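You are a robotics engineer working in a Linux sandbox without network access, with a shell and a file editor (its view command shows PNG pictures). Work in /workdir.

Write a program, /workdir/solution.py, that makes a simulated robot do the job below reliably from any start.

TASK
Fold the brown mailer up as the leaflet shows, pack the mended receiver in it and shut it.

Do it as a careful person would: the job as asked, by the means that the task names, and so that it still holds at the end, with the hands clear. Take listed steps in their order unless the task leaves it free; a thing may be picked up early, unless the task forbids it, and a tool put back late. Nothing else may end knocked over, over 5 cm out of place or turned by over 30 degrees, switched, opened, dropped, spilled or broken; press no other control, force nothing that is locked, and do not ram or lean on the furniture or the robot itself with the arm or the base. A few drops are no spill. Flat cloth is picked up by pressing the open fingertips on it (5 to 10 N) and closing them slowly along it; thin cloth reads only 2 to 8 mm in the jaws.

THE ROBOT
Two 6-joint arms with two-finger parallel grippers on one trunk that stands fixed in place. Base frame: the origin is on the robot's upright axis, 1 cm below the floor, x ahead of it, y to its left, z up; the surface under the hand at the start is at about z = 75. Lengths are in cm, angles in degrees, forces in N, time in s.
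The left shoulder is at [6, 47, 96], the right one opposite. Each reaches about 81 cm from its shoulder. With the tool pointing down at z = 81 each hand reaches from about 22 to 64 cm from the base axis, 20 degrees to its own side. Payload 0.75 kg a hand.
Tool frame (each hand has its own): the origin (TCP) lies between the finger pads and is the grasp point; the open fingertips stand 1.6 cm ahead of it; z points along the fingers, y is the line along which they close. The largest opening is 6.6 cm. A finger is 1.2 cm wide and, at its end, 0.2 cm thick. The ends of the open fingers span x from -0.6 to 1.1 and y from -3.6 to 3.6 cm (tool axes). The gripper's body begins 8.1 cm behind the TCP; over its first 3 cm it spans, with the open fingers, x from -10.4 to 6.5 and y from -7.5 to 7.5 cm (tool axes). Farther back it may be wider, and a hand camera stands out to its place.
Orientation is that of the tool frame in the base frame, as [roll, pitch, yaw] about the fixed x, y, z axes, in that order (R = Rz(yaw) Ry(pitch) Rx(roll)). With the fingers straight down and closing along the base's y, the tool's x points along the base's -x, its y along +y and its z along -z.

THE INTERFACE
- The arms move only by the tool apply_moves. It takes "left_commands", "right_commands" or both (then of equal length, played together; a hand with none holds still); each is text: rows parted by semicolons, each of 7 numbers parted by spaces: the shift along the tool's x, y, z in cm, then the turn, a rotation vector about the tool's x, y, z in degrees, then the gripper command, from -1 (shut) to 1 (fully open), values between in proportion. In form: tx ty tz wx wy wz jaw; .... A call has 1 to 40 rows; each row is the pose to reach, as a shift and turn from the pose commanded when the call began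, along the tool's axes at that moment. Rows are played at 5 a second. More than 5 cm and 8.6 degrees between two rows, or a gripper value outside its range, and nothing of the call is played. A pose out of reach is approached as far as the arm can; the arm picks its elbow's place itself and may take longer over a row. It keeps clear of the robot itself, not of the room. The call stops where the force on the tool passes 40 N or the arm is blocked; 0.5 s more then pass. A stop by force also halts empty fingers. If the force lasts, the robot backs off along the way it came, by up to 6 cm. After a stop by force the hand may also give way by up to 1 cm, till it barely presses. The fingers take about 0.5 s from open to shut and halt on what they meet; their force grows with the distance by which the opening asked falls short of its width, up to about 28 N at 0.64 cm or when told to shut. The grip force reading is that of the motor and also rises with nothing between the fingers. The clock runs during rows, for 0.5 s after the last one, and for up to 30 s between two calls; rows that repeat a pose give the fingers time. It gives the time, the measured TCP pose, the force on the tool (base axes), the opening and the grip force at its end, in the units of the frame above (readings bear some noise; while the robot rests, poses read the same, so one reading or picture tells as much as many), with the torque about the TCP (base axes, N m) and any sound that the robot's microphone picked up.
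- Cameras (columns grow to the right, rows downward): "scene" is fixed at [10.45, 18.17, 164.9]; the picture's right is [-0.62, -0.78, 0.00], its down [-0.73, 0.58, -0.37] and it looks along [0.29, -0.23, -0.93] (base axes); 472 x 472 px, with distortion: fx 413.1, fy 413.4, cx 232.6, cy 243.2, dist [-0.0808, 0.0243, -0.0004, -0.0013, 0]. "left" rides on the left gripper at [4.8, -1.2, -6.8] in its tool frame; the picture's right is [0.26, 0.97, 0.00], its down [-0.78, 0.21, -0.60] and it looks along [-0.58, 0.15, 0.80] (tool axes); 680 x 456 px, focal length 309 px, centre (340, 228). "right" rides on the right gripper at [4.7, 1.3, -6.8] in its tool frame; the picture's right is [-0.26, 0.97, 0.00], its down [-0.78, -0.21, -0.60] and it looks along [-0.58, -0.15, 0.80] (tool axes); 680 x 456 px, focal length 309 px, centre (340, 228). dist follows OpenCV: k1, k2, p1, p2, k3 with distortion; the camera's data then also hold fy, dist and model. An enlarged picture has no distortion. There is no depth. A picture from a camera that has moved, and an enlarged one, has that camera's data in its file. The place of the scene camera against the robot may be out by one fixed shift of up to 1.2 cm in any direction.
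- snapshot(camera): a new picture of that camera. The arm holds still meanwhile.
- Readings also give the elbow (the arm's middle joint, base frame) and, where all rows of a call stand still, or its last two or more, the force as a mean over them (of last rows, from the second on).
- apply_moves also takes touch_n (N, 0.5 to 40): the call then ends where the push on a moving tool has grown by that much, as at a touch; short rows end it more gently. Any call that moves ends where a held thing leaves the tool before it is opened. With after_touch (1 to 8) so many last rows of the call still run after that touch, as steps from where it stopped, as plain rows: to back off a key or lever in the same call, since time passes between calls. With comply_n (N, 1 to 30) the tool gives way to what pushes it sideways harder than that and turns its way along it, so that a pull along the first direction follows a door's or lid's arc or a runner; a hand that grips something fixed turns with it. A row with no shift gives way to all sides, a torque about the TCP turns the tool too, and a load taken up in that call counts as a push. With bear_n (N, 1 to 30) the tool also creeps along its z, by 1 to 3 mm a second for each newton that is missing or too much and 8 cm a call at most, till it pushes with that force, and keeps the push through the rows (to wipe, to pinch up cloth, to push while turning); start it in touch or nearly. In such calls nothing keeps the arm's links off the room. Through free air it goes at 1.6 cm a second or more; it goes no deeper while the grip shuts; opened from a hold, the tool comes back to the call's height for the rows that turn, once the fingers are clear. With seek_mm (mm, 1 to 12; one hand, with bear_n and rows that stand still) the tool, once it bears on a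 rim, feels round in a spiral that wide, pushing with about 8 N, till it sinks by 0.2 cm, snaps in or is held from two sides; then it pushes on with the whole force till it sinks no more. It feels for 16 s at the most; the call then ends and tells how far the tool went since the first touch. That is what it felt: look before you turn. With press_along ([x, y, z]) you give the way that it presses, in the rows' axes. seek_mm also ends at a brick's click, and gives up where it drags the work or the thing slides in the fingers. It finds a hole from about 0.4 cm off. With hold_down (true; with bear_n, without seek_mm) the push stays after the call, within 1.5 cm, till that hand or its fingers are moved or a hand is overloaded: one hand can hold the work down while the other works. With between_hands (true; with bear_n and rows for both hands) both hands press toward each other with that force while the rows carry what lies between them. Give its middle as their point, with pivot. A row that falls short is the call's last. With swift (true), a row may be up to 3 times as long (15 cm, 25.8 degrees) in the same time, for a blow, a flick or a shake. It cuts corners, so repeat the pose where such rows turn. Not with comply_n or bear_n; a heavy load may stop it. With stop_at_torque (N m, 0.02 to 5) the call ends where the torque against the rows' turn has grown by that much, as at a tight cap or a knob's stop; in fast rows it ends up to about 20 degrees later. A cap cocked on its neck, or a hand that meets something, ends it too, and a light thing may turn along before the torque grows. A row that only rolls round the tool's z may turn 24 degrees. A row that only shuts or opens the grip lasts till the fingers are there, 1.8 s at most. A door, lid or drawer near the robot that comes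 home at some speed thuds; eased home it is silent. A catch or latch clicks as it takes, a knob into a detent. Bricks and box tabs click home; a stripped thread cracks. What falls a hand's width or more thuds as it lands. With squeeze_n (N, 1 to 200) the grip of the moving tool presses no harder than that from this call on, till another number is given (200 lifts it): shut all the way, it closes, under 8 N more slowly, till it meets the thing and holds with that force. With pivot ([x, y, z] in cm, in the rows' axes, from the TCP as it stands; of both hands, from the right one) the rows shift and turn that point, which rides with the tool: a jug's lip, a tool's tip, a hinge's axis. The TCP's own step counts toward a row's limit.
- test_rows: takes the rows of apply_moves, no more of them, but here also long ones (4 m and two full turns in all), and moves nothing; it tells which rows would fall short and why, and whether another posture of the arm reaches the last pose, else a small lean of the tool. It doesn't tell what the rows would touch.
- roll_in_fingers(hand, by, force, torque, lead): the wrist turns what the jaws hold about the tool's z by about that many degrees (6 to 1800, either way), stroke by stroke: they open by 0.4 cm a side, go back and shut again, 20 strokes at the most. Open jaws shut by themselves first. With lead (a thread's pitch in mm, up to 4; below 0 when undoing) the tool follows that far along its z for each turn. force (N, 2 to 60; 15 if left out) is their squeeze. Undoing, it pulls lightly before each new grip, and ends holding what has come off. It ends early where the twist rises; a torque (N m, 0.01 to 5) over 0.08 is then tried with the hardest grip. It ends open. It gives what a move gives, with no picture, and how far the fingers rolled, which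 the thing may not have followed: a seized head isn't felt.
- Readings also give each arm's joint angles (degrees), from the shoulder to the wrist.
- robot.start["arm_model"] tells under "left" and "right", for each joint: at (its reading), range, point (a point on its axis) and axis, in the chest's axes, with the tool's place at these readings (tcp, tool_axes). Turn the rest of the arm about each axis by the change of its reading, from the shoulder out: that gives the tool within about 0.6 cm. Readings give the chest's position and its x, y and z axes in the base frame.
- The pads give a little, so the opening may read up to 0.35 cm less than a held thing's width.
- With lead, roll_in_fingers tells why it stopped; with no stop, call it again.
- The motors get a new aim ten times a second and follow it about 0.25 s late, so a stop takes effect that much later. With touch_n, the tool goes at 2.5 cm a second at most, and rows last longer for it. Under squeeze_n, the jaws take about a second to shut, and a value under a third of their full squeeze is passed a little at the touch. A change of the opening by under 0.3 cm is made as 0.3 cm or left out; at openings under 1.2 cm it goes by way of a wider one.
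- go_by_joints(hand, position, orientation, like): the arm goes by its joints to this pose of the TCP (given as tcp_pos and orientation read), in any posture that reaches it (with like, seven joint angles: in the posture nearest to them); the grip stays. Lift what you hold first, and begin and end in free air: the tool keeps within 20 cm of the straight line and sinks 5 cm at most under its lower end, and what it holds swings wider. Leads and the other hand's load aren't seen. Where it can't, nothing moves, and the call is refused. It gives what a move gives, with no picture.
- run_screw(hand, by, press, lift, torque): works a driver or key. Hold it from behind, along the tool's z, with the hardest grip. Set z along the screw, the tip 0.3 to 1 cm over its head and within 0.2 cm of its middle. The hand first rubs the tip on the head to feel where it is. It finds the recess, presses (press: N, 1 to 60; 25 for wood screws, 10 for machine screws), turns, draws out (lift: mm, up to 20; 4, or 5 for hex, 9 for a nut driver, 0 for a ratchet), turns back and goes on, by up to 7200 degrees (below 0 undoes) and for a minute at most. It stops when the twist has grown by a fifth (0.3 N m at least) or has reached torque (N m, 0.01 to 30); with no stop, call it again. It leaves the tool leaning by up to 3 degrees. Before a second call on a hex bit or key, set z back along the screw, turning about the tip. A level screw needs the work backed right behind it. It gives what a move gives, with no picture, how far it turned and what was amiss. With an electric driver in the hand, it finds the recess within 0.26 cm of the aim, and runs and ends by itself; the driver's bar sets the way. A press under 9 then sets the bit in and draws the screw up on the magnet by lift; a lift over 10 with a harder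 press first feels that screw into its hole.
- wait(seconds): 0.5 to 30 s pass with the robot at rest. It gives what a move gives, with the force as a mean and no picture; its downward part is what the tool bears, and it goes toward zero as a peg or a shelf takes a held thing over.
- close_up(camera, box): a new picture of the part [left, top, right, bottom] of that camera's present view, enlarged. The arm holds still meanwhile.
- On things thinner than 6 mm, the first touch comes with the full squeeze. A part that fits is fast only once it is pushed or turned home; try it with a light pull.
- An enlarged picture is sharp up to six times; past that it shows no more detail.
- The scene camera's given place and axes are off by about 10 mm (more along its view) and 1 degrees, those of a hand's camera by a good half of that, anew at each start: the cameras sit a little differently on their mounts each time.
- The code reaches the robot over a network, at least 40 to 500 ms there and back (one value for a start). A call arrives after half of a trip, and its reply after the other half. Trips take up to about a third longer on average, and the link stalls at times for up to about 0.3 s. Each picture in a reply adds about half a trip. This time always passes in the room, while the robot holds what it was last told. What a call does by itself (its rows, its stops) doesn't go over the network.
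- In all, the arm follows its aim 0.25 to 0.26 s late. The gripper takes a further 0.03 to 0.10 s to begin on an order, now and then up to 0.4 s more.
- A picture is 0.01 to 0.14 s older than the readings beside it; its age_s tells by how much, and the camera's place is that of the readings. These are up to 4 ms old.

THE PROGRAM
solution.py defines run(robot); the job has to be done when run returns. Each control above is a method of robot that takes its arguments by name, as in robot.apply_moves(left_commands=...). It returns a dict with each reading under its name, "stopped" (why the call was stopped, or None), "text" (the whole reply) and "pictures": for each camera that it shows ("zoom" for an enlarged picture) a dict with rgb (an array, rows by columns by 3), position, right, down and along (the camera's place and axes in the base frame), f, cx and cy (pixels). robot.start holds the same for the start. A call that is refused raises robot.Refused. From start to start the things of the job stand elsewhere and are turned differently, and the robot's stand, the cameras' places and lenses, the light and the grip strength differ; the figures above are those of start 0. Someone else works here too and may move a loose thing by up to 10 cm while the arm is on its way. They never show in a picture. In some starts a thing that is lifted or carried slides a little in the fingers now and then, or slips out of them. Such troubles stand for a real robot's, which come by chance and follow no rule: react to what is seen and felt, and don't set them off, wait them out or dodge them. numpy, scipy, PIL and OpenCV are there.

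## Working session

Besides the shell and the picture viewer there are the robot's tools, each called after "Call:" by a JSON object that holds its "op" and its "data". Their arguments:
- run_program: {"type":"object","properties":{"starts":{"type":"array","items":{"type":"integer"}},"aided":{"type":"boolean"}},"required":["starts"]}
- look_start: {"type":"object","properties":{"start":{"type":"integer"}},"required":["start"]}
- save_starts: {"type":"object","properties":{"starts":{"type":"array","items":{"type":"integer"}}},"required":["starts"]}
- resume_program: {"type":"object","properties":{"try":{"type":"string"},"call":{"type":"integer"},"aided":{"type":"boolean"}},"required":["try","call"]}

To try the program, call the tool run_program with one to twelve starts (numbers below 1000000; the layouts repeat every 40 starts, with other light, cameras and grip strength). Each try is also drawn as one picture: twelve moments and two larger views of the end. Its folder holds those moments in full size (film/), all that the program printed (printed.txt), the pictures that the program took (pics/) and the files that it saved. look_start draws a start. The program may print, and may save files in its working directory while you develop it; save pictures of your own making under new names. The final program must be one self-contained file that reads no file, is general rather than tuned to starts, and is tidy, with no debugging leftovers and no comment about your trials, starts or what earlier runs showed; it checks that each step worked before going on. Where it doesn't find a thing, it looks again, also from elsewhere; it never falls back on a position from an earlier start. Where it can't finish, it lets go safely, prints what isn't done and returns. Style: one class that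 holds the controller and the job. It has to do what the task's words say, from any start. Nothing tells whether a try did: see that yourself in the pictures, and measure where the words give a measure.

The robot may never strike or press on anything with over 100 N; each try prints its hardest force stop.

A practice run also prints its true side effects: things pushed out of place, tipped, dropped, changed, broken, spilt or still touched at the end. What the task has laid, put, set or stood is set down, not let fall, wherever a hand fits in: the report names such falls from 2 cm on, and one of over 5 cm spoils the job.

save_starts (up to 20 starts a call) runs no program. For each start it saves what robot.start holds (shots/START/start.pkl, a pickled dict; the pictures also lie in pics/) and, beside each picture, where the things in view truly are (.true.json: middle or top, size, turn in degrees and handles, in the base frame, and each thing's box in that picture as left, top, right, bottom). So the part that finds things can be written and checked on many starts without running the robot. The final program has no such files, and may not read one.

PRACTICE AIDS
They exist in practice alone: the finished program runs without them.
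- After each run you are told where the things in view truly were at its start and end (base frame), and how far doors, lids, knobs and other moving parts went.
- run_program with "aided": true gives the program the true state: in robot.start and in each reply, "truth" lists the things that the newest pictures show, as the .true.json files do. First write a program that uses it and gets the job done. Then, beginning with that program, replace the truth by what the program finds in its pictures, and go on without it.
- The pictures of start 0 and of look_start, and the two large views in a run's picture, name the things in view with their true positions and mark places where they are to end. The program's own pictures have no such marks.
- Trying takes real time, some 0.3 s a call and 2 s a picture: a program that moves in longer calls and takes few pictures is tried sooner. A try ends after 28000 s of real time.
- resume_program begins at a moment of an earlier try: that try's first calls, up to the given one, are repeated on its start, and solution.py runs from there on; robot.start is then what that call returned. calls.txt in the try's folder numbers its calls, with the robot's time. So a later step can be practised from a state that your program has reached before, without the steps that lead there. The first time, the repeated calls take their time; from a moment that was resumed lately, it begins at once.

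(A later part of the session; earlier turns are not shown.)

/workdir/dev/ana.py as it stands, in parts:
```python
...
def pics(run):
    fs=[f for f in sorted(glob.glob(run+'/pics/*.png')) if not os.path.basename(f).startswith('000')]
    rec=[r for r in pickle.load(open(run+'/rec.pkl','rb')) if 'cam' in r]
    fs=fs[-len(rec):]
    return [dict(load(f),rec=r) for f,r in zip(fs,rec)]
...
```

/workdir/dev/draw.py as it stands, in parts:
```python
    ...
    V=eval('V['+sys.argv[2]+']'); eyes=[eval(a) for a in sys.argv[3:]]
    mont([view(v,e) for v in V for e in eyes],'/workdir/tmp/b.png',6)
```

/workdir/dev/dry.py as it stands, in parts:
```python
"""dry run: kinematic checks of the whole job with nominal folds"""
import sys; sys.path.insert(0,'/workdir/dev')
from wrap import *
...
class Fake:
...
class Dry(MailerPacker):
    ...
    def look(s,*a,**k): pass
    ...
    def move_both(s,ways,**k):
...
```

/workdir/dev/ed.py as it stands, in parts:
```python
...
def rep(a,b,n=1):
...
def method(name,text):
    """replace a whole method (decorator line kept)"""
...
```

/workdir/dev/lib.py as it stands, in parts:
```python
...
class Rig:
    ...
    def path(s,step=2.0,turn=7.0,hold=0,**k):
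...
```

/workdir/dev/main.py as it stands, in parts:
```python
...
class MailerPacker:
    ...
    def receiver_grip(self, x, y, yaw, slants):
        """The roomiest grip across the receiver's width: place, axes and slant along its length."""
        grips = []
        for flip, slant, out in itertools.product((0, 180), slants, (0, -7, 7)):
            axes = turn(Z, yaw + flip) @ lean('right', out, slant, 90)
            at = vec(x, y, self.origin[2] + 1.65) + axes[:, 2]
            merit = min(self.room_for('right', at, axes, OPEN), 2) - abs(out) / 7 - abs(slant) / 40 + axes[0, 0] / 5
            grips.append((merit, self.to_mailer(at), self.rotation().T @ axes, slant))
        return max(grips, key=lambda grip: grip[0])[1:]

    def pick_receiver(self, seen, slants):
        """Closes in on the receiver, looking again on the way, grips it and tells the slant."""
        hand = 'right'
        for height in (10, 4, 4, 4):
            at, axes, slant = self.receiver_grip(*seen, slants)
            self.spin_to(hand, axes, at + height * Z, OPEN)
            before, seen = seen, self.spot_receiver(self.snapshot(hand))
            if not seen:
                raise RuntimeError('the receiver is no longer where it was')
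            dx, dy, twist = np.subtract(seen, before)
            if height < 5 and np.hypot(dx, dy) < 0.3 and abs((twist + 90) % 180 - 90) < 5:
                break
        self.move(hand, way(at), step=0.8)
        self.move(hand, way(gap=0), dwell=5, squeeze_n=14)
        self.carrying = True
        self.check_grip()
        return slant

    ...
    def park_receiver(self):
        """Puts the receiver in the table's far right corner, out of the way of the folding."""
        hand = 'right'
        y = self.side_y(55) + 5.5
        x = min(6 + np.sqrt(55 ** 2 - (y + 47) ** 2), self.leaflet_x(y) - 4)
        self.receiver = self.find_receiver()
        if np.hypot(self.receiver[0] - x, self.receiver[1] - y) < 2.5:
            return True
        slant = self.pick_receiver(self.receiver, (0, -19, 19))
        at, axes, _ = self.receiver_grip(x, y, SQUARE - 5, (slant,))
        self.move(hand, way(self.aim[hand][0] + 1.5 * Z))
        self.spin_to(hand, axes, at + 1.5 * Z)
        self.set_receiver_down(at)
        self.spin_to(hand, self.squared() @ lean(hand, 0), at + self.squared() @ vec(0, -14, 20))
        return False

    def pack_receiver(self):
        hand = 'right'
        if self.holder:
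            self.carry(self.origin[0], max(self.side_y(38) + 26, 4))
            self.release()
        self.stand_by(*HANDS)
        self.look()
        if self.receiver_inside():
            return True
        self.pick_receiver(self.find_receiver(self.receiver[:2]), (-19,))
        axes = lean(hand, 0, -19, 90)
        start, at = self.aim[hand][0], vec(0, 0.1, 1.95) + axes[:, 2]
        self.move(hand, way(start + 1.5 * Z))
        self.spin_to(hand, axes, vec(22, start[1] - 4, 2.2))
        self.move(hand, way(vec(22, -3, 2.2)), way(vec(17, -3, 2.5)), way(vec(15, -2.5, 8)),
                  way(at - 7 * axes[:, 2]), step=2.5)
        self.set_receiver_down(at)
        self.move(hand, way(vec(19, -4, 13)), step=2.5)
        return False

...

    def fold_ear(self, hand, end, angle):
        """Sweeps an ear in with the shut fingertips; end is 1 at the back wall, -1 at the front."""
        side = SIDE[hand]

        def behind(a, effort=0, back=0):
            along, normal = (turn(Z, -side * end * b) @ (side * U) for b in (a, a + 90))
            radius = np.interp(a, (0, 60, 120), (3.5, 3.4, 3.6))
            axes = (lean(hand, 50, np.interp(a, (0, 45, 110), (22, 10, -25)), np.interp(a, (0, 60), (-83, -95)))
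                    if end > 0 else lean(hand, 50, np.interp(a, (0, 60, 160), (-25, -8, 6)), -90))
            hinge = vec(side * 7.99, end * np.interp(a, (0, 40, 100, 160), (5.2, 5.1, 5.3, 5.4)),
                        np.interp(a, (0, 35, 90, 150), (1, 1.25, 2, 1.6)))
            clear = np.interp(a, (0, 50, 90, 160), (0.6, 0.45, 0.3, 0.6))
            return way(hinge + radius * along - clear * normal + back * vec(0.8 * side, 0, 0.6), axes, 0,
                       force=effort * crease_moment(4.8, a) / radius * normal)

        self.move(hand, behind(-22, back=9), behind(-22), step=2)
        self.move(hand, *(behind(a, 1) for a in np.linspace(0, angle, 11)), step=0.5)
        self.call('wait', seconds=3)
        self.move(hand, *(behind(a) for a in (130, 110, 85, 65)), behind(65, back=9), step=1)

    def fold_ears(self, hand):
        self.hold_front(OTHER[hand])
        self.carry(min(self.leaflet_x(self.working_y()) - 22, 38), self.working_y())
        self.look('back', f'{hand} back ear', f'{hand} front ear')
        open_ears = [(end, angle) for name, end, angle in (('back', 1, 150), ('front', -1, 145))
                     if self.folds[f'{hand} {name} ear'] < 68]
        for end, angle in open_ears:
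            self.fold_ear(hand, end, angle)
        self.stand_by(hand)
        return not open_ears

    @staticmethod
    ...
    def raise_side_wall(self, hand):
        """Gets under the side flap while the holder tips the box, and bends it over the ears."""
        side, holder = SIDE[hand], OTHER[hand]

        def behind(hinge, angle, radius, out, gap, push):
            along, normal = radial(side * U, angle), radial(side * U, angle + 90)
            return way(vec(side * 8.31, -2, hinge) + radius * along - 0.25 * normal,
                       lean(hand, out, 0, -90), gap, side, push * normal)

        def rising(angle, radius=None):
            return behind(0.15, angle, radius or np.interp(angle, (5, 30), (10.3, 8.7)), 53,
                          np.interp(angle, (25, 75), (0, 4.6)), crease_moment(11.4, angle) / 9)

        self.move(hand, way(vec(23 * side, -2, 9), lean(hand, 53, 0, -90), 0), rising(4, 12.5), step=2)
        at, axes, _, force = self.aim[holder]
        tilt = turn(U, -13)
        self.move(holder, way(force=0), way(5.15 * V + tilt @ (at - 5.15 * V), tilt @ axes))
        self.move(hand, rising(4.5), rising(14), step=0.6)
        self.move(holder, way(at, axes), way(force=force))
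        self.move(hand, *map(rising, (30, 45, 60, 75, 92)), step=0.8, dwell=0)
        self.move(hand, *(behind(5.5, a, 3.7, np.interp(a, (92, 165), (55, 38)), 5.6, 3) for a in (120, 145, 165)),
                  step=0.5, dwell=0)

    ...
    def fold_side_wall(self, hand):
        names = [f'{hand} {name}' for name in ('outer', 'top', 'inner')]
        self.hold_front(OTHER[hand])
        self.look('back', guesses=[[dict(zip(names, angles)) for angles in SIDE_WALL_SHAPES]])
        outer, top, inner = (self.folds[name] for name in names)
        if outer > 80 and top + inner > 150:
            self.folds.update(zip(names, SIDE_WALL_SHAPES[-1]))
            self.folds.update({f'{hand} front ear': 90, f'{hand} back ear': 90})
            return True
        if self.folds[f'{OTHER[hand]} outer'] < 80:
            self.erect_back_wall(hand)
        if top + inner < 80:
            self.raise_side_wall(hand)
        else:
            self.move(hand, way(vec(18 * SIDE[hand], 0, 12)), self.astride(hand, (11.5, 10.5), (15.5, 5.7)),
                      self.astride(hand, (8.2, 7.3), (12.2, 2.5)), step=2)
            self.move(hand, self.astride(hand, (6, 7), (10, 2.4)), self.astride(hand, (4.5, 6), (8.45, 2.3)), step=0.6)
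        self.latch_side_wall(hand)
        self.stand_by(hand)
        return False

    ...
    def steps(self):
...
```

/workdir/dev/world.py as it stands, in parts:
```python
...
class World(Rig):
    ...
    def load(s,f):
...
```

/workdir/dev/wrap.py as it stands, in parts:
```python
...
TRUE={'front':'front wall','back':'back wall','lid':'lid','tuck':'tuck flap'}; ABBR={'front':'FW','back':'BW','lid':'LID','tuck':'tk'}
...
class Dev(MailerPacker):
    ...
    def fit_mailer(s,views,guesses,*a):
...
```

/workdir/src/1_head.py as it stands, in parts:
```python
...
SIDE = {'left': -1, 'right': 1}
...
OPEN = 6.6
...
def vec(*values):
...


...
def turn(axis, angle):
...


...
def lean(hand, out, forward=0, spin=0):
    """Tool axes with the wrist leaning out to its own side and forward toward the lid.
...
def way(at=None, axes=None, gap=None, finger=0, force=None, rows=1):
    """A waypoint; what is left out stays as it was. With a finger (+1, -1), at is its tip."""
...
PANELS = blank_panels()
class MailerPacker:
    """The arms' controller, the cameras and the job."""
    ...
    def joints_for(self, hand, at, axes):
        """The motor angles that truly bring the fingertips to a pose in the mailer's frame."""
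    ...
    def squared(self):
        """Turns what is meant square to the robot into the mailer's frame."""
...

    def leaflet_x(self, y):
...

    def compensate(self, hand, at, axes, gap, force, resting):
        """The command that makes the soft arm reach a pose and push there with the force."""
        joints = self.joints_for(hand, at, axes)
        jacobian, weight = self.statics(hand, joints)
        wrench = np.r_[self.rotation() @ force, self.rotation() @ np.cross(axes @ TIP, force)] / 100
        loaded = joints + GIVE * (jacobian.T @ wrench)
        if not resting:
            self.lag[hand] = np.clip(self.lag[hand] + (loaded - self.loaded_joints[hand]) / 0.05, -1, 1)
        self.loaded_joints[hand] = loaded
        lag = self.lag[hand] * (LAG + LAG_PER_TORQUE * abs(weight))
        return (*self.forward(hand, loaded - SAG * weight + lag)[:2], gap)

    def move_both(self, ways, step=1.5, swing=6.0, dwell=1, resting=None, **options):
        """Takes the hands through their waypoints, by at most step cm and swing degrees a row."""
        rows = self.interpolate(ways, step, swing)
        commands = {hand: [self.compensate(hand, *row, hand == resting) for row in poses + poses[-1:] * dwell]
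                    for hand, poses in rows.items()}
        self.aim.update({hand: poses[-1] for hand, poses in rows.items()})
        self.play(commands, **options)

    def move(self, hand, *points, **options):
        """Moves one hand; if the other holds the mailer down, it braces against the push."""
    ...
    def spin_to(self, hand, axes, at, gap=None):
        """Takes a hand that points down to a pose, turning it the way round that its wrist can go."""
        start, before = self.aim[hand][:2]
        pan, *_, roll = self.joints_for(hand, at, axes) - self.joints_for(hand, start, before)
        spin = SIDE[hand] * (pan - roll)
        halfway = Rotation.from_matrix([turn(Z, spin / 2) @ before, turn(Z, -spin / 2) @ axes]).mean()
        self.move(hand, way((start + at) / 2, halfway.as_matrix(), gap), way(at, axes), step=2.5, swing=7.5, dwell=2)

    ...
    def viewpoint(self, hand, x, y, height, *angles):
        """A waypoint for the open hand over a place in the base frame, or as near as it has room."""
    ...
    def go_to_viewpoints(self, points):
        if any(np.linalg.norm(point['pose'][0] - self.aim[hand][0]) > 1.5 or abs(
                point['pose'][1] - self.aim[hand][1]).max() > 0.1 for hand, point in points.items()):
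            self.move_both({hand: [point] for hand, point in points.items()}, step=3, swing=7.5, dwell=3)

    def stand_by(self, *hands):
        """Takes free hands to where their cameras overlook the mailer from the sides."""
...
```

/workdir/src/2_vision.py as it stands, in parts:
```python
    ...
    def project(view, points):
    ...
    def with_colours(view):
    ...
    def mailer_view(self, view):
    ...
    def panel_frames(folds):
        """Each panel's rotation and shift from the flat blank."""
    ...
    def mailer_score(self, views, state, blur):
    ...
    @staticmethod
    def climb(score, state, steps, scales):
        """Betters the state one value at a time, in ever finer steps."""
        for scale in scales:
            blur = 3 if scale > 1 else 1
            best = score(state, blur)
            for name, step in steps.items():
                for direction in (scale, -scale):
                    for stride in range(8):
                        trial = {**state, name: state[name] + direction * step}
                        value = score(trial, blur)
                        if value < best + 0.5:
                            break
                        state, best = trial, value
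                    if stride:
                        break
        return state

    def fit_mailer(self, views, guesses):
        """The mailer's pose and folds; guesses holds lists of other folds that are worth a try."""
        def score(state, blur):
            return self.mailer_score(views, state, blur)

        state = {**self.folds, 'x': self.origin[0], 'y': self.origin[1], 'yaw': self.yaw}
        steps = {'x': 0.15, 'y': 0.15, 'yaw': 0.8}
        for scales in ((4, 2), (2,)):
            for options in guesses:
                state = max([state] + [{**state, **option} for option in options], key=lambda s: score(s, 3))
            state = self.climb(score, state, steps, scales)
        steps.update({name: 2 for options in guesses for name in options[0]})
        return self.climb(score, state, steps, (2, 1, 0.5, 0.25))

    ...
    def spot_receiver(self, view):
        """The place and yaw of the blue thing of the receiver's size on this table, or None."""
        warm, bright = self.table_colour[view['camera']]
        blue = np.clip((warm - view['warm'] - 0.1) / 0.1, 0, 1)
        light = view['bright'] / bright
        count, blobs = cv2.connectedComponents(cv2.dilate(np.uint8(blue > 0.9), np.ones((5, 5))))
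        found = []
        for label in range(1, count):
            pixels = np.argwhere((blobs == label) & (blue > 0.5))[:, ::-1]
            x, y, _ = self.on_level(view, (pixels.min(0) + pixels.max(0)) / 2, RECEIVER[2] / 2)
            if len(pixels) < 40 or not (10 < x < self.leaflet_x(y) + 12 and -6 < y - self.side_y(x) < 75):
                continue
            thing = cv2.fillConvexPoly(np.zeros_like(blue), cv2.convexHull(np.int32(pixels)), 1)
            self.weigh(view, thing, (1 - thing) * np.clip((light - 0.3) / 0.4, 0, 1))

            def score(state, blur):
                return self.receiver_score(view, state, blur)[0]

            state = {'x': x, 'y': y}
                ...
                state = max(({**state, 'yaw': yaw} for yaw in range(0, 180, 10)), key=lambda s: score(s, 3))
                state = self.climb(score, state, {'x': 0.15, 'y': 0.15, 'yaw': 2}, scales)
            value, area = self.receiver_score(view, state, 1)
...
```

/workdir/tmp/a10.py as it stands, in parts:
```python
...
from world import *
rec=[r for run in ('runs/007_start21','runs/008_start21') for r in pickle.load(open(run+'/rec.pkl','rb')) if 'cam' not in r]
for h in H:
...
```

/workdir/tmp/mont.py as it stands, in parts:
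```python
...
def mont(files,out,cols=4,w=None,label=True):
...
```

```bash
cd /workdir && cat > tmp/e.py <<'EOF'
import sys; sys.path.insert(0,'/workdir/dev')
from ed import *
method('spin_to','''
    def travel(self, points):
        """Takes hands that point down to a waypoint each, turning them the way their wrists can go."""
        ways = {}
        for hand, point in points.items():
            (start, before, *_), (at, axes, gap, _) = self.aim[hand], point['pose']
            pan, *_, roll = self.joints_for(hand, at, axes) - self.joints_for(hand, start, before)
            spin = SIDE[hand] * (pan - roll)
            halfway = Rotation.from_matrix([turn(Z, spin / 2) @ before, turn(Z, -spin / 2) @ axes]).mean()
            ways[hand] = [way((start + at) / 2, halfway.as_matrix(), gap), point]
        self.move_both(ways, step=2.8, swing=7.3, dwell=3)
''')
rep("            self.move_both({hand: [point] for hand, point in points.items()}, step=3, swing=7.5, dwell=3)","            self.travel(points)")
rep("self.spin_to(hand, axes, at + height * Z, OPEN)","self.travel({hand: way(at + height * Z, axes, OPEN)})")
rep("self.spin_to(hand, axes, at + 1.5 * Z)","self.travel({hand: way(at + 1.5 * Z, axes)})")
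rep("self.spin_to(hand, self.squared() @ lean(hand, 0), at + self.squared() @ vec(0, -14, 20))","self.travel({hand: self.viewpoint(hand, x - 14, y, 21, 0)})")
rep("self.spin_to(hand, axes, vec(22, start[1] - 4, 2.2))","self.travel({hand: way(vec(22, start[1] - 4, 2.2), axes)})")
rep('''            pan, *_, roll = self.joints_for(hand, at, axes) - self.joints_for(hand, start, before)
            spin = SIDE[hand] * (pan - roll)
''','''            pan, *_, roll = self.joints_for(hand, at, axes) - self.joints_for(hand, start, before)
            spin = SIDE[hand] * (pan - roll) * (max(before[2, 2], axes[2, 2]) < -0.9)
''')
rep('"""Takes hands that point down to a waypoint each, turning them the way their wrists can go."""','"""Takes hands briskly to a waypoint each, turning them the way round that their wrists can go."""')
rep("def compensate(self, hand, at, axes, gap, force, resting):","def compensate(self, hand, at, axes, gap, force, reversal):")
rep('''        if not resting:
            self.lag[hand] = np.clip(self.lag[hand] + (loaded - self.loaded_joints[hand]) / 0.05, -1, 1)
''','''        change = np.clip((loaded - self.loaded_joints[hand]) / 0.05, -reversal, reversal)
        self.lag[hand] = np.clip(self.lag[hand] + change, -1, 1)
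''')
rep('''        commands = {hand: [self.compensate(hand, *row, hand == resting) for row in poses + poses[-1:] * dwell]
                    for hand, poses in rows.items()}
''','''        reversal = 0.7 if step >= 2 or swing > 6 else 2
        commands = {hand: [self.compensate(hand, *row, reversal * (hand != resting))
                           for row in poses + poses[-1:] * dwell] for hand, poses in rows.items()}
''')
rep("def move_both(self, ways, step=1.5, swing=6.0,","def move_both(self, ways, step=1.5, swing=5.5,")
rep("        self.move(hand, behind(-22, back=9), behind(-22), step=2)","        self.move(hand, behind(start, back=9), behind(start), step=2)")
rep("def fold_ear(self, hand, end, angle):","def fold_ear(self, hand, end, start, angle):")
rep('''        open_ears = [(end, angle) for name, end, angle in (('back', 1, 150), ('front', -1, 145))
                     if self.folds[f'{hand} {name} ear'] < 68]
        for end, angle in open_ears:
            self.fold_ear(hand, end, angle)
        self.stand_by(hand)
        return not open_ears
''','''        back, front = self.folds[f'{hand} back ear'], self.folds[f'{hand} front ear']
        if back < 68:
            self.fold_ear(hand, 1, min(back, 0) - 16, 150)
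        if front < 68:
            self.fold_ear(hand, -1, min(front, 0) - 13, 145)
        self.stand_by(hand)
        return min(back, front) >= 68
''')
rep("self.look('back', f'{hand} back ear'","self.look('back', 'lid', f'{hand} back ear'")
rep("self.look('back', guesses=","self.look('back', 'lid', guesses=")
method('climb','''
    def climb(score, state, steps, scales):
        """Betters the state by one kind of step at a time, ever finer."""
        for scale in scales:
            blur = 3 if scale > 1 else 1
            best = score(state, blur)
            for step in steps:
                for direction in (scale, -scale):
                    for stride in range(8):
                        trial = {**state, **{name: state[name] + direction * by for name, by in step.items()}}
                        value = score(trial, blur)
                        if value < best + 0.5:
                            break
                        state, best = trial, value
                    if stride:
                        break
        return state
''')
rep("steps = {'x': 0.15, 'y': 0.15, 'yaw': 0.8}","steps = [{'x': 0.15}, {'y': 0.15}, {'yaw': 0.8}]")
rep('''        steps.update({name: 2 for options in guesses for name in options[0]})
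''','''        names = [name for name in PANELS if any(name in options[0] for options in guesses)]
        steps += [{name: 2} for name in names]
        steps += [{PANELS[name][0]: 2, name: -2.8} for name in names if PANELS[name][0] in names]
''')
rep("{'x': 0.15, 'y': 0.15, 'yaw': 2}, scales)","[{'x': 0.15}, {'y': 0.15}, {'yaw': 2}], scales)")
EOF
python3 tmp/e.py && ./build dev "" && python3 dev/dry.py "61,-23,(32,17,-103),(38,-10,-24),.03"
```

```text
The receiver is packed and the mailer is shut.
laid [  35.35    9.   -120.  ] parked [ 52. -17. -95.] {'folding the right ears': -0.7}
right side wall raise_side_wall:1261 r wheels -0.7
```

```bash
cd /workdir && cat > tmp/e.py <<'EOF'
import sys; sys.path.insert(0,'/workdir/dev')
from ed import *
rep("x = min(6 + np.sqrt(55 ** 2 - (y + 47) ** 2), self.leaflet_x(y) - 4)","x = min(self.leaflet_x(y) - 2, 57)")
rep("(0, -19, 19))","(-19, 19))")
rep(" - abs(slant) / 40","")
rep("way(vec(23 * side, -2, 9)","way(vec(20.5 * side, -2, 9)")
EOF
python3 tmp/e.py && ./build dev "" && python3 dev/dry.py "61,-23,(32,17,-103),(38,-10,-24),.03"
```

```text
The receiver is packed and the mailer is shut.
laid [  35.35    9.   -120.  ] parked [ 57. -17. -95.] {}
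receiver aside travel:415 r elbow 17.0
```

Call:
{"op": "run_program", "data": {"starts": [1,2,3,8], "aided": true}}

```text
start 1: the program ran to its end; ended at 630 s after 226 calls; force stops 0; side effects: none; picture: runs/095_start1/film.png
truly, at the start (base frame, cm): brown mailer middle [32.6, 17.2, 73.9], turned -103.0 degrees; mended receiver middle [38.2, -9.8, 75.0], turned -24.0 degrees; brown mailer inside top [33.0, 17.1, 74.1], turned -103.0 degrees; brown mailer right inner wall middle [29.0, 0.7, 73.9], turned to -0.0 degrees (shut 90.0, open 0.0); brown mailer right wall top middle [29.6, 3.5, 73.9], turned to -0.0 degrees (shut 90.0, open 0.0); brown mailer right back ear middle [37.9, 5.5, 73.9], turned to 0.0 degrees (shut 90.0, open 0.0); brown mailer right outer wall middle [30.2, 6.4, 73.9], turned to -0.0 degrees (shut 90.0, open 0.0); brown mailer left wall top middle [35.6, 30.8, 73.9], turned to -0.0 degrees (shut 90.0, open 0.0); brown mailer left inner wall middle [36.3, 33.6, 73.9], turned to -0.0 degrees (shut 90.0, open 0.0); brown mailer left outer wall middle [35.0, 27.9, 73.9], turned to -0.0 degrees (shut 90.0, open 0.0); brown mailer left back ear middle [42.3, 25.5, 73.9], turned to 0.0 degrees (shut 90.0, open 0.0); brown mailer right lid wing middle [45.8, 4.9, 73.9], turned to 0.0 degrees (shut 90.0, open 0.0); brown mailer left front ear middle [27.3, 28.8, 73.9], turned to -0.0 degrees (shut 90.0, open 0.0); brown mailer right front ear middle [22.9, 8.8, 73.9], turned to -0.0 degrees (shut 90.0, open 0.0); brown mailer left lid wing middle [49.7, 22.7, 73.9], turned to 0.0 degrees (shut 90.0, open 0.0); brown mailer back wall middle [40.2, 15.5, 73.9], turned to -0.0 degrees (shut 90.0, open 0.0)
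truly, at the end (base frame, cm): brown mailer middle [37.4, 9.7, 73.9], turned -90.0 degrees; mended receiver middle [56.5, -16.4, 75.0], turned 84.0 degrees; brown mailer inside top [37.8, 9.7, 74.1], turned -90.0 degrees; brown mailer left lid wing middle [43.7, 18.8, 84.2], turned to 3.1 degrees (shut 90.0, open 0.0); brown mailer right lid wing middle [43.7, 0.5, 84.2], turned to 0.0 degrees (shut 90.0, open 0.0); brown mailer right inner wall middle [37.3, -7.2, 74.0], turned to 0.5 degrees (shut 90.0, open 0.0); brown mailer right front ear middle [31.1, -0.2, 76.4], turned to -29.3 degrees (shut 90.0, open 0.0); brown mailer left inner wall middle [37.4, 26.6, 74.0], turned to -0.0 degrees (shut 90.0, open 0.0); brown mailer right wall top middle [37.3, -4.3, 74.0], turned to -0.5 degrees (shut 90.0, open 0.0); brown mailer tuck flap middle [44.1, 9.6, 91.4], turned to 0.0 degrees (shut 90.0, open 0.0); brown mailer left back ear middle [40.8, 17.8, 76.8], turned to 84.8 degrees (shut 90.0, open 0.0); brown mailer left wall top middle [37.4, 23.7, 73.9], turned to 0.5 degrees (shut 90.0, open 0.0); brown mailer left front ear middle [34.5, 17.4, 76.5], turned to 96.1 degrees (shut 90.0, open 0.0); brown mailer right back ear middle [43.4, -0.5, 76.3], turned to -13.1 degrees (shut 90.0, open 0.0); brown mailer right outer wall middle [37.3, -1.3, 74.0], turned to 0.7 degrees (shut 90.0, open 0.0); brown mailer left outer wall middle [37.4, 20.7, 73.9], turned to -0.0 degrees (shut 90.0, open 0.0)
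truly, parts that move: brown mailer right inner wall turns from 90 (shut) to 0 (open) degrees: -0 at the start, -0 to 1.2 on the way, 0.5 at the end; brown mailer right wall top turns from 90 (shut) to 0 (open) degrees: -0 at the start, -0.5 to 1.3 on the way, -0.5 at the end; brown mailer right back ear turns from 90 (shut) to 0 (open) degrees: 0 at the start, -27.8 to 0.1 on the way, -13.1 at the end; brown mailer right outer wall turns from 90 (shut) to 0 (open) degrees: -0 at the start, -0.1 to 1.6 on the way, 0.7 at the end; brown mailer left wall top turns from 90 (shut) to 0 (open) degrees: -0 at the start, -0 to 0.5 on the way, 0.5 at the end; brown mailer left inner wall turns from 90 (shut) to 0 (open) degrees: -0 at the start, -0 to -0 on the way, -0 at the end; brown mailer left outer wall turns from 90 (shut) to 0 (open) degrees: -0 at the start, -0.1 to 0.3 on the way, -0 at the end; brown mailer left back ear turns from 90 (shut) to 0 (open) degrees: 0 at the start, -27.8 to 147.8 on the way, 84.8 at the end
putting the receiver aside: a pose was out of reach
Not done: folding the left ears, folding the right ears, folding the right side wall, folding the left side wall, packing the receiver, creasing the tuck flap, folding the left wing, folding the right wing, shutting the lid

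start 2: the program ran to its end; ended at 186 s after 89 calls; force stops 0; side effects: none; picture: runs/095_start2/film.png
truly, at the start (base frame, cm): brown mailer middle [37.4, 8.4, 74.5], turned -57.0 degrees; mended receiver middle [48.1, -15.7, 75.5], turned 80.0 degrees; brown mailer inside top [37.7, 8.6, 74.6], turned -57.0 degrees; brown mailer right front ear middle [36.5, -4.3, 74.5], turned to -0.0 degrees (shut 90.0, open 0.0); brown mailer right wall top middle [45.0, -3.3, 74.5], turned to -0.0 degrees (shut 90.0, open 0.0); brown mailer right outer wall middle [43.3, -0.8, 74.5], turned to -0.0 degrees (shut 90.0, open 0.0); brown mailer right inner wall middle [46.5, -5.7, 74.5], turned to -0.0 degrees (shut 90.0, open 0.0); brown mailer front wall middle [30.8, 4.2, 74.5], turned to 0.0 degrees (shut 90.0, open 0.0); brown mailer left back ear middle [38.2, 21.2, 74.5], turned to 0.0 degrees (shut 90.0, open 0.0); brown mailer left wall top middle [29.8, 20.2, 74.5], turned to -0.0 degrees (shut 90.0, open 0.0); brown mailer left outer wall middle [31.4, 17.7, 74.5], turned to -0.0 degrees (shut 90.0, open 0.0); brown mailer left inner wall middle [28.2, 22.6, 74.5], turned to -0.0 degrees (shut 90.0, open 0.0); brown mailer left lid wing middle [45.4, 24.5, 74.5], turned to 0.0 degrees (shut 90.0, open 0.0); brown mailer back wall middle [43.9, 12.7, 74.5], turned to -0.0 degrees (shut 90.0, open 0.0); brown mailer left front ear middle [25.4, 12.8, 74.5], turned to -0.0 degrees (shut 90.0, open 0.0); brown mailer right back ear middle [49.3, 4.0, 74.5], turned to 0.0 degrees (shut 90.0, open 0.0)
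truly, at the end (base frame, cm): brown mailer middle [45.6, 7.8, 74.5], turned 123.0 degrees; mended receiver middle [57.0, -28.5, 75.5], turned 85.0 degrees; brown mailer inside top [45.2, 7.6, 74.6], turned 123.0 degrees; brown mailer right outer wall middle [39.6, 17.0, 74.5], turned to -0.0 degrees (shut 90.0, open 0.0); brown mailer right wall top middle [37.9, 19.5, 74.5], turned to 0.3 degrees (shut 90.0, open 0.0); brown mailer lid middle [32.6, -0.6, 74.5], turned to 0.0 degrees (shut 90.0, open 0.0); brown mailer right inner wall middle [36.4, 22.0, 74.5], turned to -0.0 degrees (shut 90.0, open 0.0); brown mailer right front ear middle [46.4, 20.6, 74.5], turned to 0.3 degrees (shut 90.0, open 0.0); brown mailer left lid wing middle [37.6, -8.3, 74.5], turned to 0.1 degrees (shut 90.0, open 0.0); brown mailer tuck flap middle [26.6, -4.6, 74.5], turned to 0.1 degrees (shut 90.0, open 0.0); brown mailer right back ear middle [33.6, 12.2, 74.5], turned to 0.1 degrees (shut 90.0, open 0.0); brown mailer back wall middle [39.0, 3.6, 74.5], turned to -0.0 degrees (shut 90.0, open 0.0); brown mailer left back ear middle [44.7, -4.9, 74.5], turned to 0.1 degrees (shut 90.0, open 0.0); brown mailer right lid wing middle [27.6, 7.0, 74.5], turned to 0.1 degrees (shut 90.0, open 0.0); brown mailer front wall middle [52.1, 12.1, 74.5], turned to 0.0 degrees (shut 90.0, open 0.0); brown mailer left outer wall middle [51.6, -1.4, 74.5], turned to 0.0 degrees (shut 90.0, open 0.0)
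truly, parts that move: brown mailer right front ear turns from 90 (shut) to 0 (open) degrees: -0 at the start, -0 to 0.3 on the way, 0.3 at the end; brown mailer right wall top turns from 90 (shut) to 0 (open) degrees: -0 at the start, -0 to 0.3 on the way, 0.3 at the end; brown mailer right outer wall turns from 90 (shut) to 0 (open) degrees: -0 at the start, -0 to -0 on the way, -0 at the end; brown mailer right inner wall turns from 90 (shut) to 0 (open) degrees: -0 at the start, -0 to -0 on the way, -0 at the end; brown mailer front wall turns from 90 (shut) to 0 (open) degrees: 0 at the start, -0.1 to 0 on the way, 0 at the end; brown mailer left back ear turns from 90 (shut) to 0 (open) degrees: 0 at the start, 0 to 0.1 on the way, 0.1 at the end; brown mailer left wall top turns from 90 (shut) to 0 (open) degrees: -0 at the start, -0 to 0.5 on the way, 0.4 at the end; brown mailer left outer wall turns from 90 (shut) to 0 (open) degrees: -0 at the start, -0.1 to 0.1 on the way, 0 at the end
Not done: laying the mailer out, folding the front wall, folding the back wall, folding the left ears, folding the right ears, folding the right side wall, folding the left side wall, packing the receiver, creasing the tuck flap, folding the left wing, folding the right wing, shutting the lid

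start 3: the program ran to its end; ended at 537 s after 191 calls; force stops 0; side effects: none; picture: runs/095_start3/film.png
truly, at the start (base frame, cm): brown mailer middle [39.1, 11.0, 75.0], turned -74.0 degrees; mended receiver middle [46.9, -15.1, 76.1], turned -118.0 degrees; brown mailer inside top [39.5, 11.1, 75.2], turned -74.0 degrees; brown mailer left wall top middle [35.3, 24.5, 75.0], turned to -0.0 degrees (shut 90.0, open 0.0); brown mailer left outer wall middle [36.1, 21.6, 75.0], turned to -0.0 degrees (shut 90.0, open 0.0); brown mailer left inner wall middle [34.5, 27.2, 75.0], turned to -0.0 degrees (shut 90.0, open 0.0); brown mailer left front ear middle [29.0, 18.8, 75.0], turned to -0.0 degrees (shut 90.0, open 0.0); brown mailer left back ear middle [43.7, 22.9, 75.0], turned to 0.0 degrees (shut 90.0, open 0.0); brown mailer front wall middle [31.6, 8.9, 75.0], turned to 0.0 degrees (shut 90.0, open 0.0); brown mailer back wall middle [46.6, 13.1, 75.0], turned to -0.0 degrees (shut 90.0, open 0.0); brown mailer left lid wing middle [51.6, 23.9, 75.0], turned to 0.0 degrees (shut 90.0, open 0.0); brown mailer lid middle [54.0, 15.2, 75.0], turned to -0.0 degrees (shut 90.0, open 0.0); brown mailer right front ear middle [34.5, -0.9, 75.0], turned to -0.0 degrees (shut 90.0, open 0.0); brown mailer right outer wall middle [42.1, 0.4, 75.0], turned to -0.0 degrees (shut 90.0, open 0.0); brown mailer right back ear middle [49.2, 3.2, 75.0], turned to 0.0 degrees (shut 90.0, open 0.0); brown mailer right inner wall middle [43.7, -5.3, 75.0], turned to -0.0 degrees (shut 90.0, open 0.0)
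truly, at the end (base frame, cm): brown mailer middle [38.0, 4.0, 75.0], turned -92.0 degrees; mended receiver middle [57.2, -20.4, 76.1], turned -95.0 degrees; brown mailer inside top [38.4, 4.0, 75.2], turned -92.0 degrees; brown mailer right lid wing middle [44.1, -5.3, 85.3], turned to 0.0 degrees (shut 90.0, open 0.0); brown mailer left lid wing middle [44.6, 12.9, 85.3], turned to 2.1 degrees (shut 90.0, open 0.0); brown mailer right inner wall middle [37.5, -12.9, 75.1], turned to 0.5 degrees (shut 90.0, open 0.0); brown mailer right front ear middle [31.7, -5.9, 77.5], turned to -21.8 degrees (shut 90.0, open 0.0); brown mailer left inner wall middle [38.5, 20.9, 75.1], turned to -0.0 degrees (shut 90.0, open 0.0); brown mailer right wall top middle [37.6, -10.0, 75.1], turned to -0.5 degrees (shut 90.0, open 0.0); brown mailer tuck flap middle [44.7, 3.8, 92.5], turned to 0.0 degrees (shut 90.0, open 0.0); brown mailer right back ear middle [43.8, -6.3, 77.4], turned to -13.5 degrees (shut 90.0, open 0.0); brown mailer left front ear middle [35.3, 11.8, 77.6], turned to 96.3 degrees (shut 90.0, open 0.0); brown mailer left wall top middle [38.5, 18.0, 75.0], turned to 0.4 degrees (shut 90.0, open 0.0); brown mailer left back ear middle [41.7, 12.0, 77.9], turned to 86.6 degrees (shut 90.0, open 0.0); brown mailer right outer wall middle [37.7, -7.0, 75.1], turned to 0.2 degrees (shut 90.0, open 0.0); brown mailer left outer wall middle [38.4, 15.0, 75.0], turned to 0.0 degrees (shut 90.0, open 0.0)
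truly, parts that move: brown mailer left wall top turns from 90 (shut) to 0 (open) degrees: -0 at the start, -0 to 0.5 on the way, 0.4 at the end; brown mailer left outer wall turns from 90 (shut) to 0 (open) degrees: -0 at the start, -0.1 to 0.3 on the way, 0 at the end; brown mailer left inner wall turns from 90 (shut) to 0 (open) degrees: -0 at the start, -0 to -0 on the way, -0 at the end; brown mailer left front ear turns from 90 (shut) to 0 (open) degrees: -0 at the start, -45.1 to 161 on the way, 96.3 at the end; brown mailer left back ear turns from 90 (shut) to 0 (open) degrees: 0 at the start, -28.7 to 151.3 on the way, 86.6 at the end; brown mailer front wall turns from 90 (shut) to 0 (open) degrees: 0 at the start, 0 to 151 on the way, 89.8 at the end; brown mailer back wall turns from 90 (shut) to 0 (open) degrees: -0 at the start, -0 to 119 on the way, 79.5 at the end; brown mailer left lid wing turns from 90 (shut) to 0 (open) degrees: 0 at the start, 0 to 14.8 on the way, 2.1 at the end
Not done: folding the left ears, folding the right ears, folding the right side wall, folding the left side wall, packing the receiver, creasing the tuck flap, folding the left wing, folding the right wing, shutting the lid

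start 8: the program ran to its end; ended at 642 s after 215 calls; force stops 0; side effects: none; picture: runs/095_start8/film.png
truly, at the start (base frame, cm): brown mailer middle [38.7, 21.7, 73.4], turned -102.0 degrees; mended receiver middle [48.6, -2.5, 74.5], turned -32.0 degrees; brown mailer inside top [39.1, 21.6, 73.6], turned -102.0 degrees; car chassis middle [52.5, -54.9, 80.3], turned -86.0 degrees; finned controller middle [42.2, -71.6, 74.4], turned -86.0 degrees; brown mailer left inner wall middle [42.2, 38.2, 73.4], turned to -0.0 degrees (shut 90.0, open 0.0); car motor middle [49.6, -72.1, 74.6], turned -86.0 degrees; brown mailer left wall top middle [41.6, 35.4, 73.4], turned to -0.0 degrees (shut 90.0, open 0.0); brown mailer left outer wall middle [41.0, 32.5, 73.4], turned to -0.0 degrees (shut 90.0, open 0.0); brown mailer left front ear middle [33.4, 33.3, 73.4], turned to -0.0 degrees (shut 90.0, open 0.0); small receiver middle [42.6, -77.8, 74.2], turned -86.0 degrees; brown mailer left back ear middle [48.3, 30.1, 73.4], turned to 0.0 degrees (shut 90.0, open 0.0); front bumper middle [56.4, -73.7, 74.1], turned -86.0 degrees; racing wheel middle [39.7, -36.5, 76.9], turned -176.0 degrees; steering servo middle [42.9, -83.6, 75.0], turned -86.0 degrees; racing wheel middle [48.1, -36.0, 76.9], turned -176.0 degrees
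truly, at the end (base frame, cm): brown mailer middle [38.0, 11.4, 73.4], turned -94.0 degrees; mended receiver middle [56.7, -14.1, 74.5], turned -94.0 degrees; brown mailer inside top [38.4, 11.4, 73.6], turned -94.0 degrees; brown mailer right lid wing middle [43.8, 1.9, 83.7], turned to 0.0 degrees (shut 90.0, open 0.0); brown mailer left lid wing middle [44.9, 20.1, 83.7], turned to 2.8 degrees (shut 90.0, open 0.0); brown mailer right inner wall middle [36.9, -5.5, 73.4], turned to 0.3 degrees (shut 90.0, open 0.0); brown mailer left inner wall middle [39.1, 28.2, 73.4], turned to -0.0 degrees (shut 90.0, open 0.0); brown mailer tuck flap middle [44.7, 10.9, 90.9], turned to 0.0 degrees (shut 90.0, open 0.0); brown mailer right back ear middle [43.4, 0.8, 75.8], turned to -13.1 degrees (shut 90.0, open 0.0); brown mailer right wall top middle [37.1, -2.6, 73.4], turned to -0.3 degrees (shut 90.0, open 0.0); brown mailer right front ear middle [31.1, 1.9, 75.9], turned to -28.0 degrees (shut 90.0, open 0.0); brown mailer left front ear middle [35.6, 19.3, 75.9], turned to 95.4 degrees (shut 90.0, open 0.0); brown mailer left wall top middle [38.9, 25.3, 73.4], turned to 0.4 degrees (shut 90.0, open 0.0); brown mailer left back ear middle [41.9, 19.2, 76.3], turned to 87.0 degrees (shut 90.0, open 0.0); brown mailer right outer wall middle [37.2, 0.4, 73.4], turned to 0.2 degrees (shut 90.0, open 0.0); brown mailer left outer wall middle [38.7, 22.4, 73.4], turned to -0.0 degrees (shut 90.0, open 0.0)
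truly, parts that move: brown mailer left inner wall turns from 90 (shut) to 0 (open) degrees: -0 at the start, -0 to -0 on the way, -0 at the end; brown mailer left wall top turns from 90 (shut) to 0 (open) degrees: -0 at the start, -0 to 0.4 on the way, 0.4 at the end; brown mailer left outer wall turns from 90 (shut) to 0 (open) degrees: -0 at the start, -0 to 0.2 on the way, -0 at the end; brown mailer left front ear turns from 90 (shut) to 0 (open) degrees: -0 at the start, -53.8 to 159.4 on the way, 95.4 at the end; brown mailer left back ear turns from 90 (shut) to 0 (open) degrees: 0 at the start, -27.8 to 150.6 on the way, 87 at the end; brown mailer front wall turns from 90 (shut) to 0 (open) degrees: 0 at the start, 0 to 153.3 on the way, 90.3 at the end; brown mailer back wall turns from 90 (shut) to 0 (open) degrees: -0 at the start, -0 to 148 on the way, 79.3 at the end; brown mailer right front ear turns from 90 (shut) to 0 (open) degrees: -0 at the start, -53.8 to -0 on the way, -28 at the end
putting the receiver aside: a pose was out of reach
Not done: folding the left ears, folding the right ears, folding the right side wall, folding the left side wall, packing the receiver, creasing the tuck flap, folding the left wing, folding the right wing, shutting the lid
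```

```bash
cd /workdir; ./lg 095/2 2| head -12; V=1 ./lg 095/1 5 | head -16; for n in 1 8; do ./lg 095/$n 1 1 | grep -A1 '!!'; done;  ./lg 095/3 4 5 | head -12 | tail -6
```

```text
#### runs/095_start2
== 2 laying the mailer out n42 clock75 real52
 look 45 at[37.6 8 74.2 -57.1] err[.2 -.4 -.2 -.1] 0s
 look 52 at[35 3 74.2 -33.9] err[-3.4 -3.9 -.2 59.1] 0s
 look 59 at[40.7 -3 74.2 -46.7] err[-.7 -7.4 -.2 109.3] 0s
 look 69 at[35.6 4.1 74.2 -79.9] err[-7.7 -5.7 -.2 -236.9] 0s
 look 77 at[37.7 5.1 74.2 -95.9] err[-8.6 -3.4 -.2 -231.9] 0s
 look 85 at[37.7 6.8 74.2 -105.5] err[-8.6 -1.5 -.2 -231.5] 0s
END n89 clock186 real178
#### runs/095_start1
== 5 folding the left ears n178 clock435 real354
 look 178 at[33.9 9.8 73.5 -92.4] err[.4 .2 -.3 .6] FW=77/? 0s
  181 hold_front r[0 -.3 0]g0.2 FW=90
 look 184 at[37.4 10 73.5 -90] err[.2 .3 -.3 0] BW=86/87 lbe=-14/? lfe=-2/-29 LID=9/8 1s
  186 fold_ear l[.1 0 .1]g0.0 BW=79 lbe=148
  188 fold_ear l[.1 0 .2]g0.0 lbe=85
  189 fold_ear l[-.1 0 .1]g0.0 lfe=-36
  190 fold_ear l[.4 -.5 .1]g0.0 lfe=-30
 look 194 at[37.6 9.8 73.5 -89.6] err[.4 .1 -.3 .4] BW=82/79 lbe=86/85 lfe=-28/-30 LID=5/8 1s
  195 fold_ear l[0 -.1 .1]g0.0 lfe=-25
  196 fold_ear l[.3 -.3 .1]g0.0 lfe=157
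  198 fold_ear l[0 -.1 .2]g0.0 lfe=91
 look 200 at[37.7 9.8 73.5 -89.6] err[.5 .2 -.3 .4] BW=82/79 lbe=86/85 lfe=8/91 LID=5/8 1s
  202 fold_ear l[.3 -.4 .1]g0.0 lfe=159
  204 fold_ear l[.1 -.1 .1]g0.0 lfe=94
 !! 37 ['right hand out of reach, approached as far as the arm can: row 18 (row 18: joint 2 at its end (1 is at the sho']
 TROUBLE 39 RuntimeError: a pose was out of reach ['park_receiver', 'travel']
 !! 37 ['right hand out of reach, approached as far as the arm can: row 10 (row 10: joint 2 at its end (1 is at the sho']
 TROUBLE 39 RuntimeError: a pose was out of reach ['park_receiver', 'travel']
 look 127 at[38 3.8 74.5 -92.2] err[-.2 -.1 -.3 -.2] BW=35/? FW=83/82 LID=-1/? 1s
 look 130 at[38.2 4.1 74.5 -92.2] err[0 .1 -.3 -.2] 0s
 look 145 at[38.1 3.9 74.5 -92.4] err[-.1 -.1 -.3 -.4] BW=90/? FW=75/? LID=8/? 1s
== 5 folding the left ears n145 clock349 real309
 look 145 at[38.1 4 74.5 -92.4] err[-.1 0 -.3 -.4] FW=75/? 0s
 look 149 at[37.8 4 74.5 -92.2] err[-.1 -.1 -.3 -.2] BW=88/87 lbe=-14/? lfe=-20/-22 LID=8/8 1s
```

View /workdir/runs/095_start2/film.png

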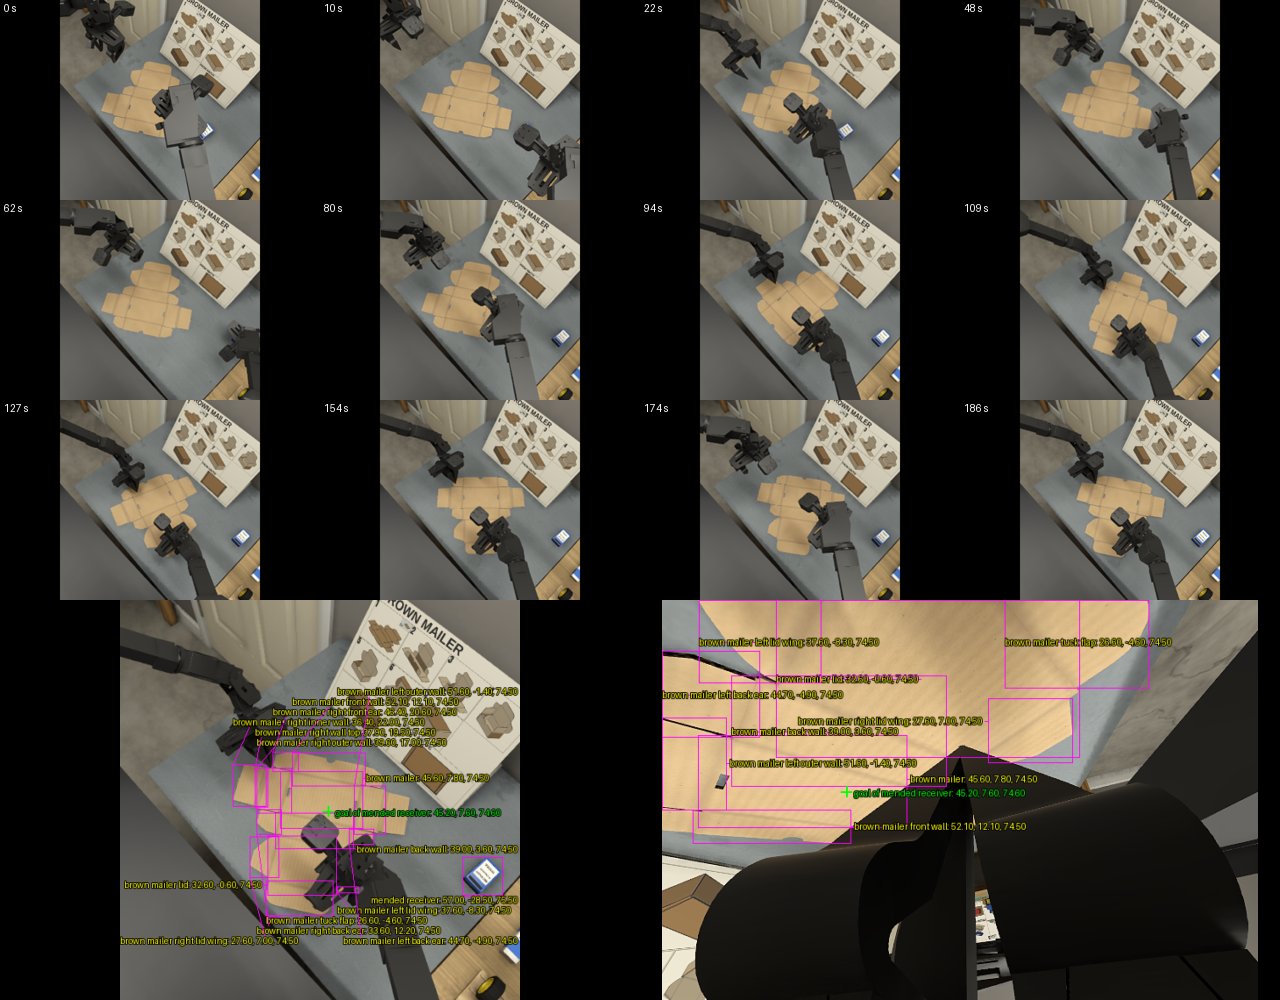

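```bash
cd /workdir && ls runs/095_start1/pics | sed -n '1,14p' | tr '\n' ' '; python3 -c "
import pickle; d=pickle.load(open('shots/0/start.pkl','rb')); print([j['range'] for j in d['arm_model']['right']['joints']] if 'joints' in d['arm_model']['right'] else d['arm_model']['right'])" | cut -c1-400
cat > dev/replay.py <<'EOF'
import sys; sys.path.insert(0,'/workdir/dev'); sys.path.insert(0,'/workdir/tmp')
from wrap import *
from dry import Fake
from mont import mont
import glob,os,copy
G=MailerPacker(Fake())
def records(run,kind=None):
    d=f'/workdir/runs/{run.replace("/","_start")}'; fs=sorted(f for f in glob.glob(d+'/pics/*.png') if not os.path.basename(f).startswith('000'))
    R=[pickle.loads(r) for r in pickle.load(open(d+'/rec.pkl','rb'))]; n=pickle.load(open(d+'/end.pkl','rb'))['npic']; fs=fs[-n:]
    for r in R:
        r['run']=run; r['n']=r['state']['n']
        for v in r['views']: v['file']=fs[v['pic']-1]; assert v['camera'] in v['file']
        T=r['state']['T']; r['true']={k:T['brown mailer '+v]['now'] for k,v in TRUE.items() if 'brown mailer '+v in T}
    return [r for r in R if kind in(None,r['kind'])]
def restore(r):
    g=copy.copy(G); g.__dict__.update(copy.deepcopy(r['state']))
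    views=[g.with_colours(dict(v,rgb=cv2.imread(v['file'])[:,:,::-1].copy())) for v in r['views']]
    return g,views
def overlay(g,v,state,col=(0,255,0),im=None,crop=None):
    im=v['rgb'][:,:,::-1].copy() if im is None else im; Rs,ts=g.panel_frames(state); M=turn(Z,state['yaw']); o=vec(state['x'],state['y'],g.origin[2])
    for p,R,t in zip(PANELS.values(),Rs,ts): cv2.polylines(im,[np.int32(16*g.project(v,((p[3]+.15*Z)@R.T+t)@M.T+o))],True,col,1,cv2.LINE_AA,4)
    return im
def at(run,n,kind='look'): return [r for r in records(run,kind) if r['n']==n][-1]
EOF
cat > tmp/t2.py <<'EOF'
import sys; sys.path.insert(0,'/workdir/dev')
from replay import *
ims=[]
for run,n in (('095/1',184),('095/1',200)):
    r=at(run,n); g,vs=restore(r); vs=[g.mailer_view(v) for v in vs]; st=g.fit_mailer(vs,r['guesses'])
    print([round(g.mailer_score(vs,{**st,'left front ear':a},1)-g.mailer_score(vs,st,1)) for a in range(-40,120,10)])
    ims+=[vs[0]['rgb'][60:400,100:600,::-1].copy(),overlay(g,vs[0],{**st,**r['true']})[60:400,100:600]]
mont(ims,'tmp/a.png',2)
EOF
python3 tmp/t2.py
```

```text
000_left.json 000_left.png 000_right.json 000_right.png 000_scene.json 000_scene.png 005_left.json 005_left.png 006_right.json 006_right.png 008_left.json 008_left.png 010_right.json 010_right.png {'at': [53.17, 21.91, 0.0, 64.08, -0.06, 94.99, 52.88], 'range': [[-175.0, 175.0], [-104.0, 70.0], [0.0, 0.0], [2.0, 178.0], [-175.0, 175.0], [-105.0, 126.0], [-175.0, 175.0]], 'point': [[6.0, -47.0, -4.81], [6.0, -47.0, 0.0], [6.0, -47.0, 0.0], [16.02, -33.62, 25.61], [27.98, -17.65, 27.01], [33.96, -9.66, 27.71], [33.86, -9.81, 17.24]], 'axis': [[0.0, 0.0, 1.0], [-0.8005, 0.5994, 0.0], [0.0, 0.0
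[-155, 571, 68, -211, -54, -374, -440, -465, -488, -483, -453, -446, -452, -430, -394, -406]
[-942, -984, -1030, -719, -284, -19, -121, -150, -117, -133, -113, -105, 7, 191, -3, -19]
```

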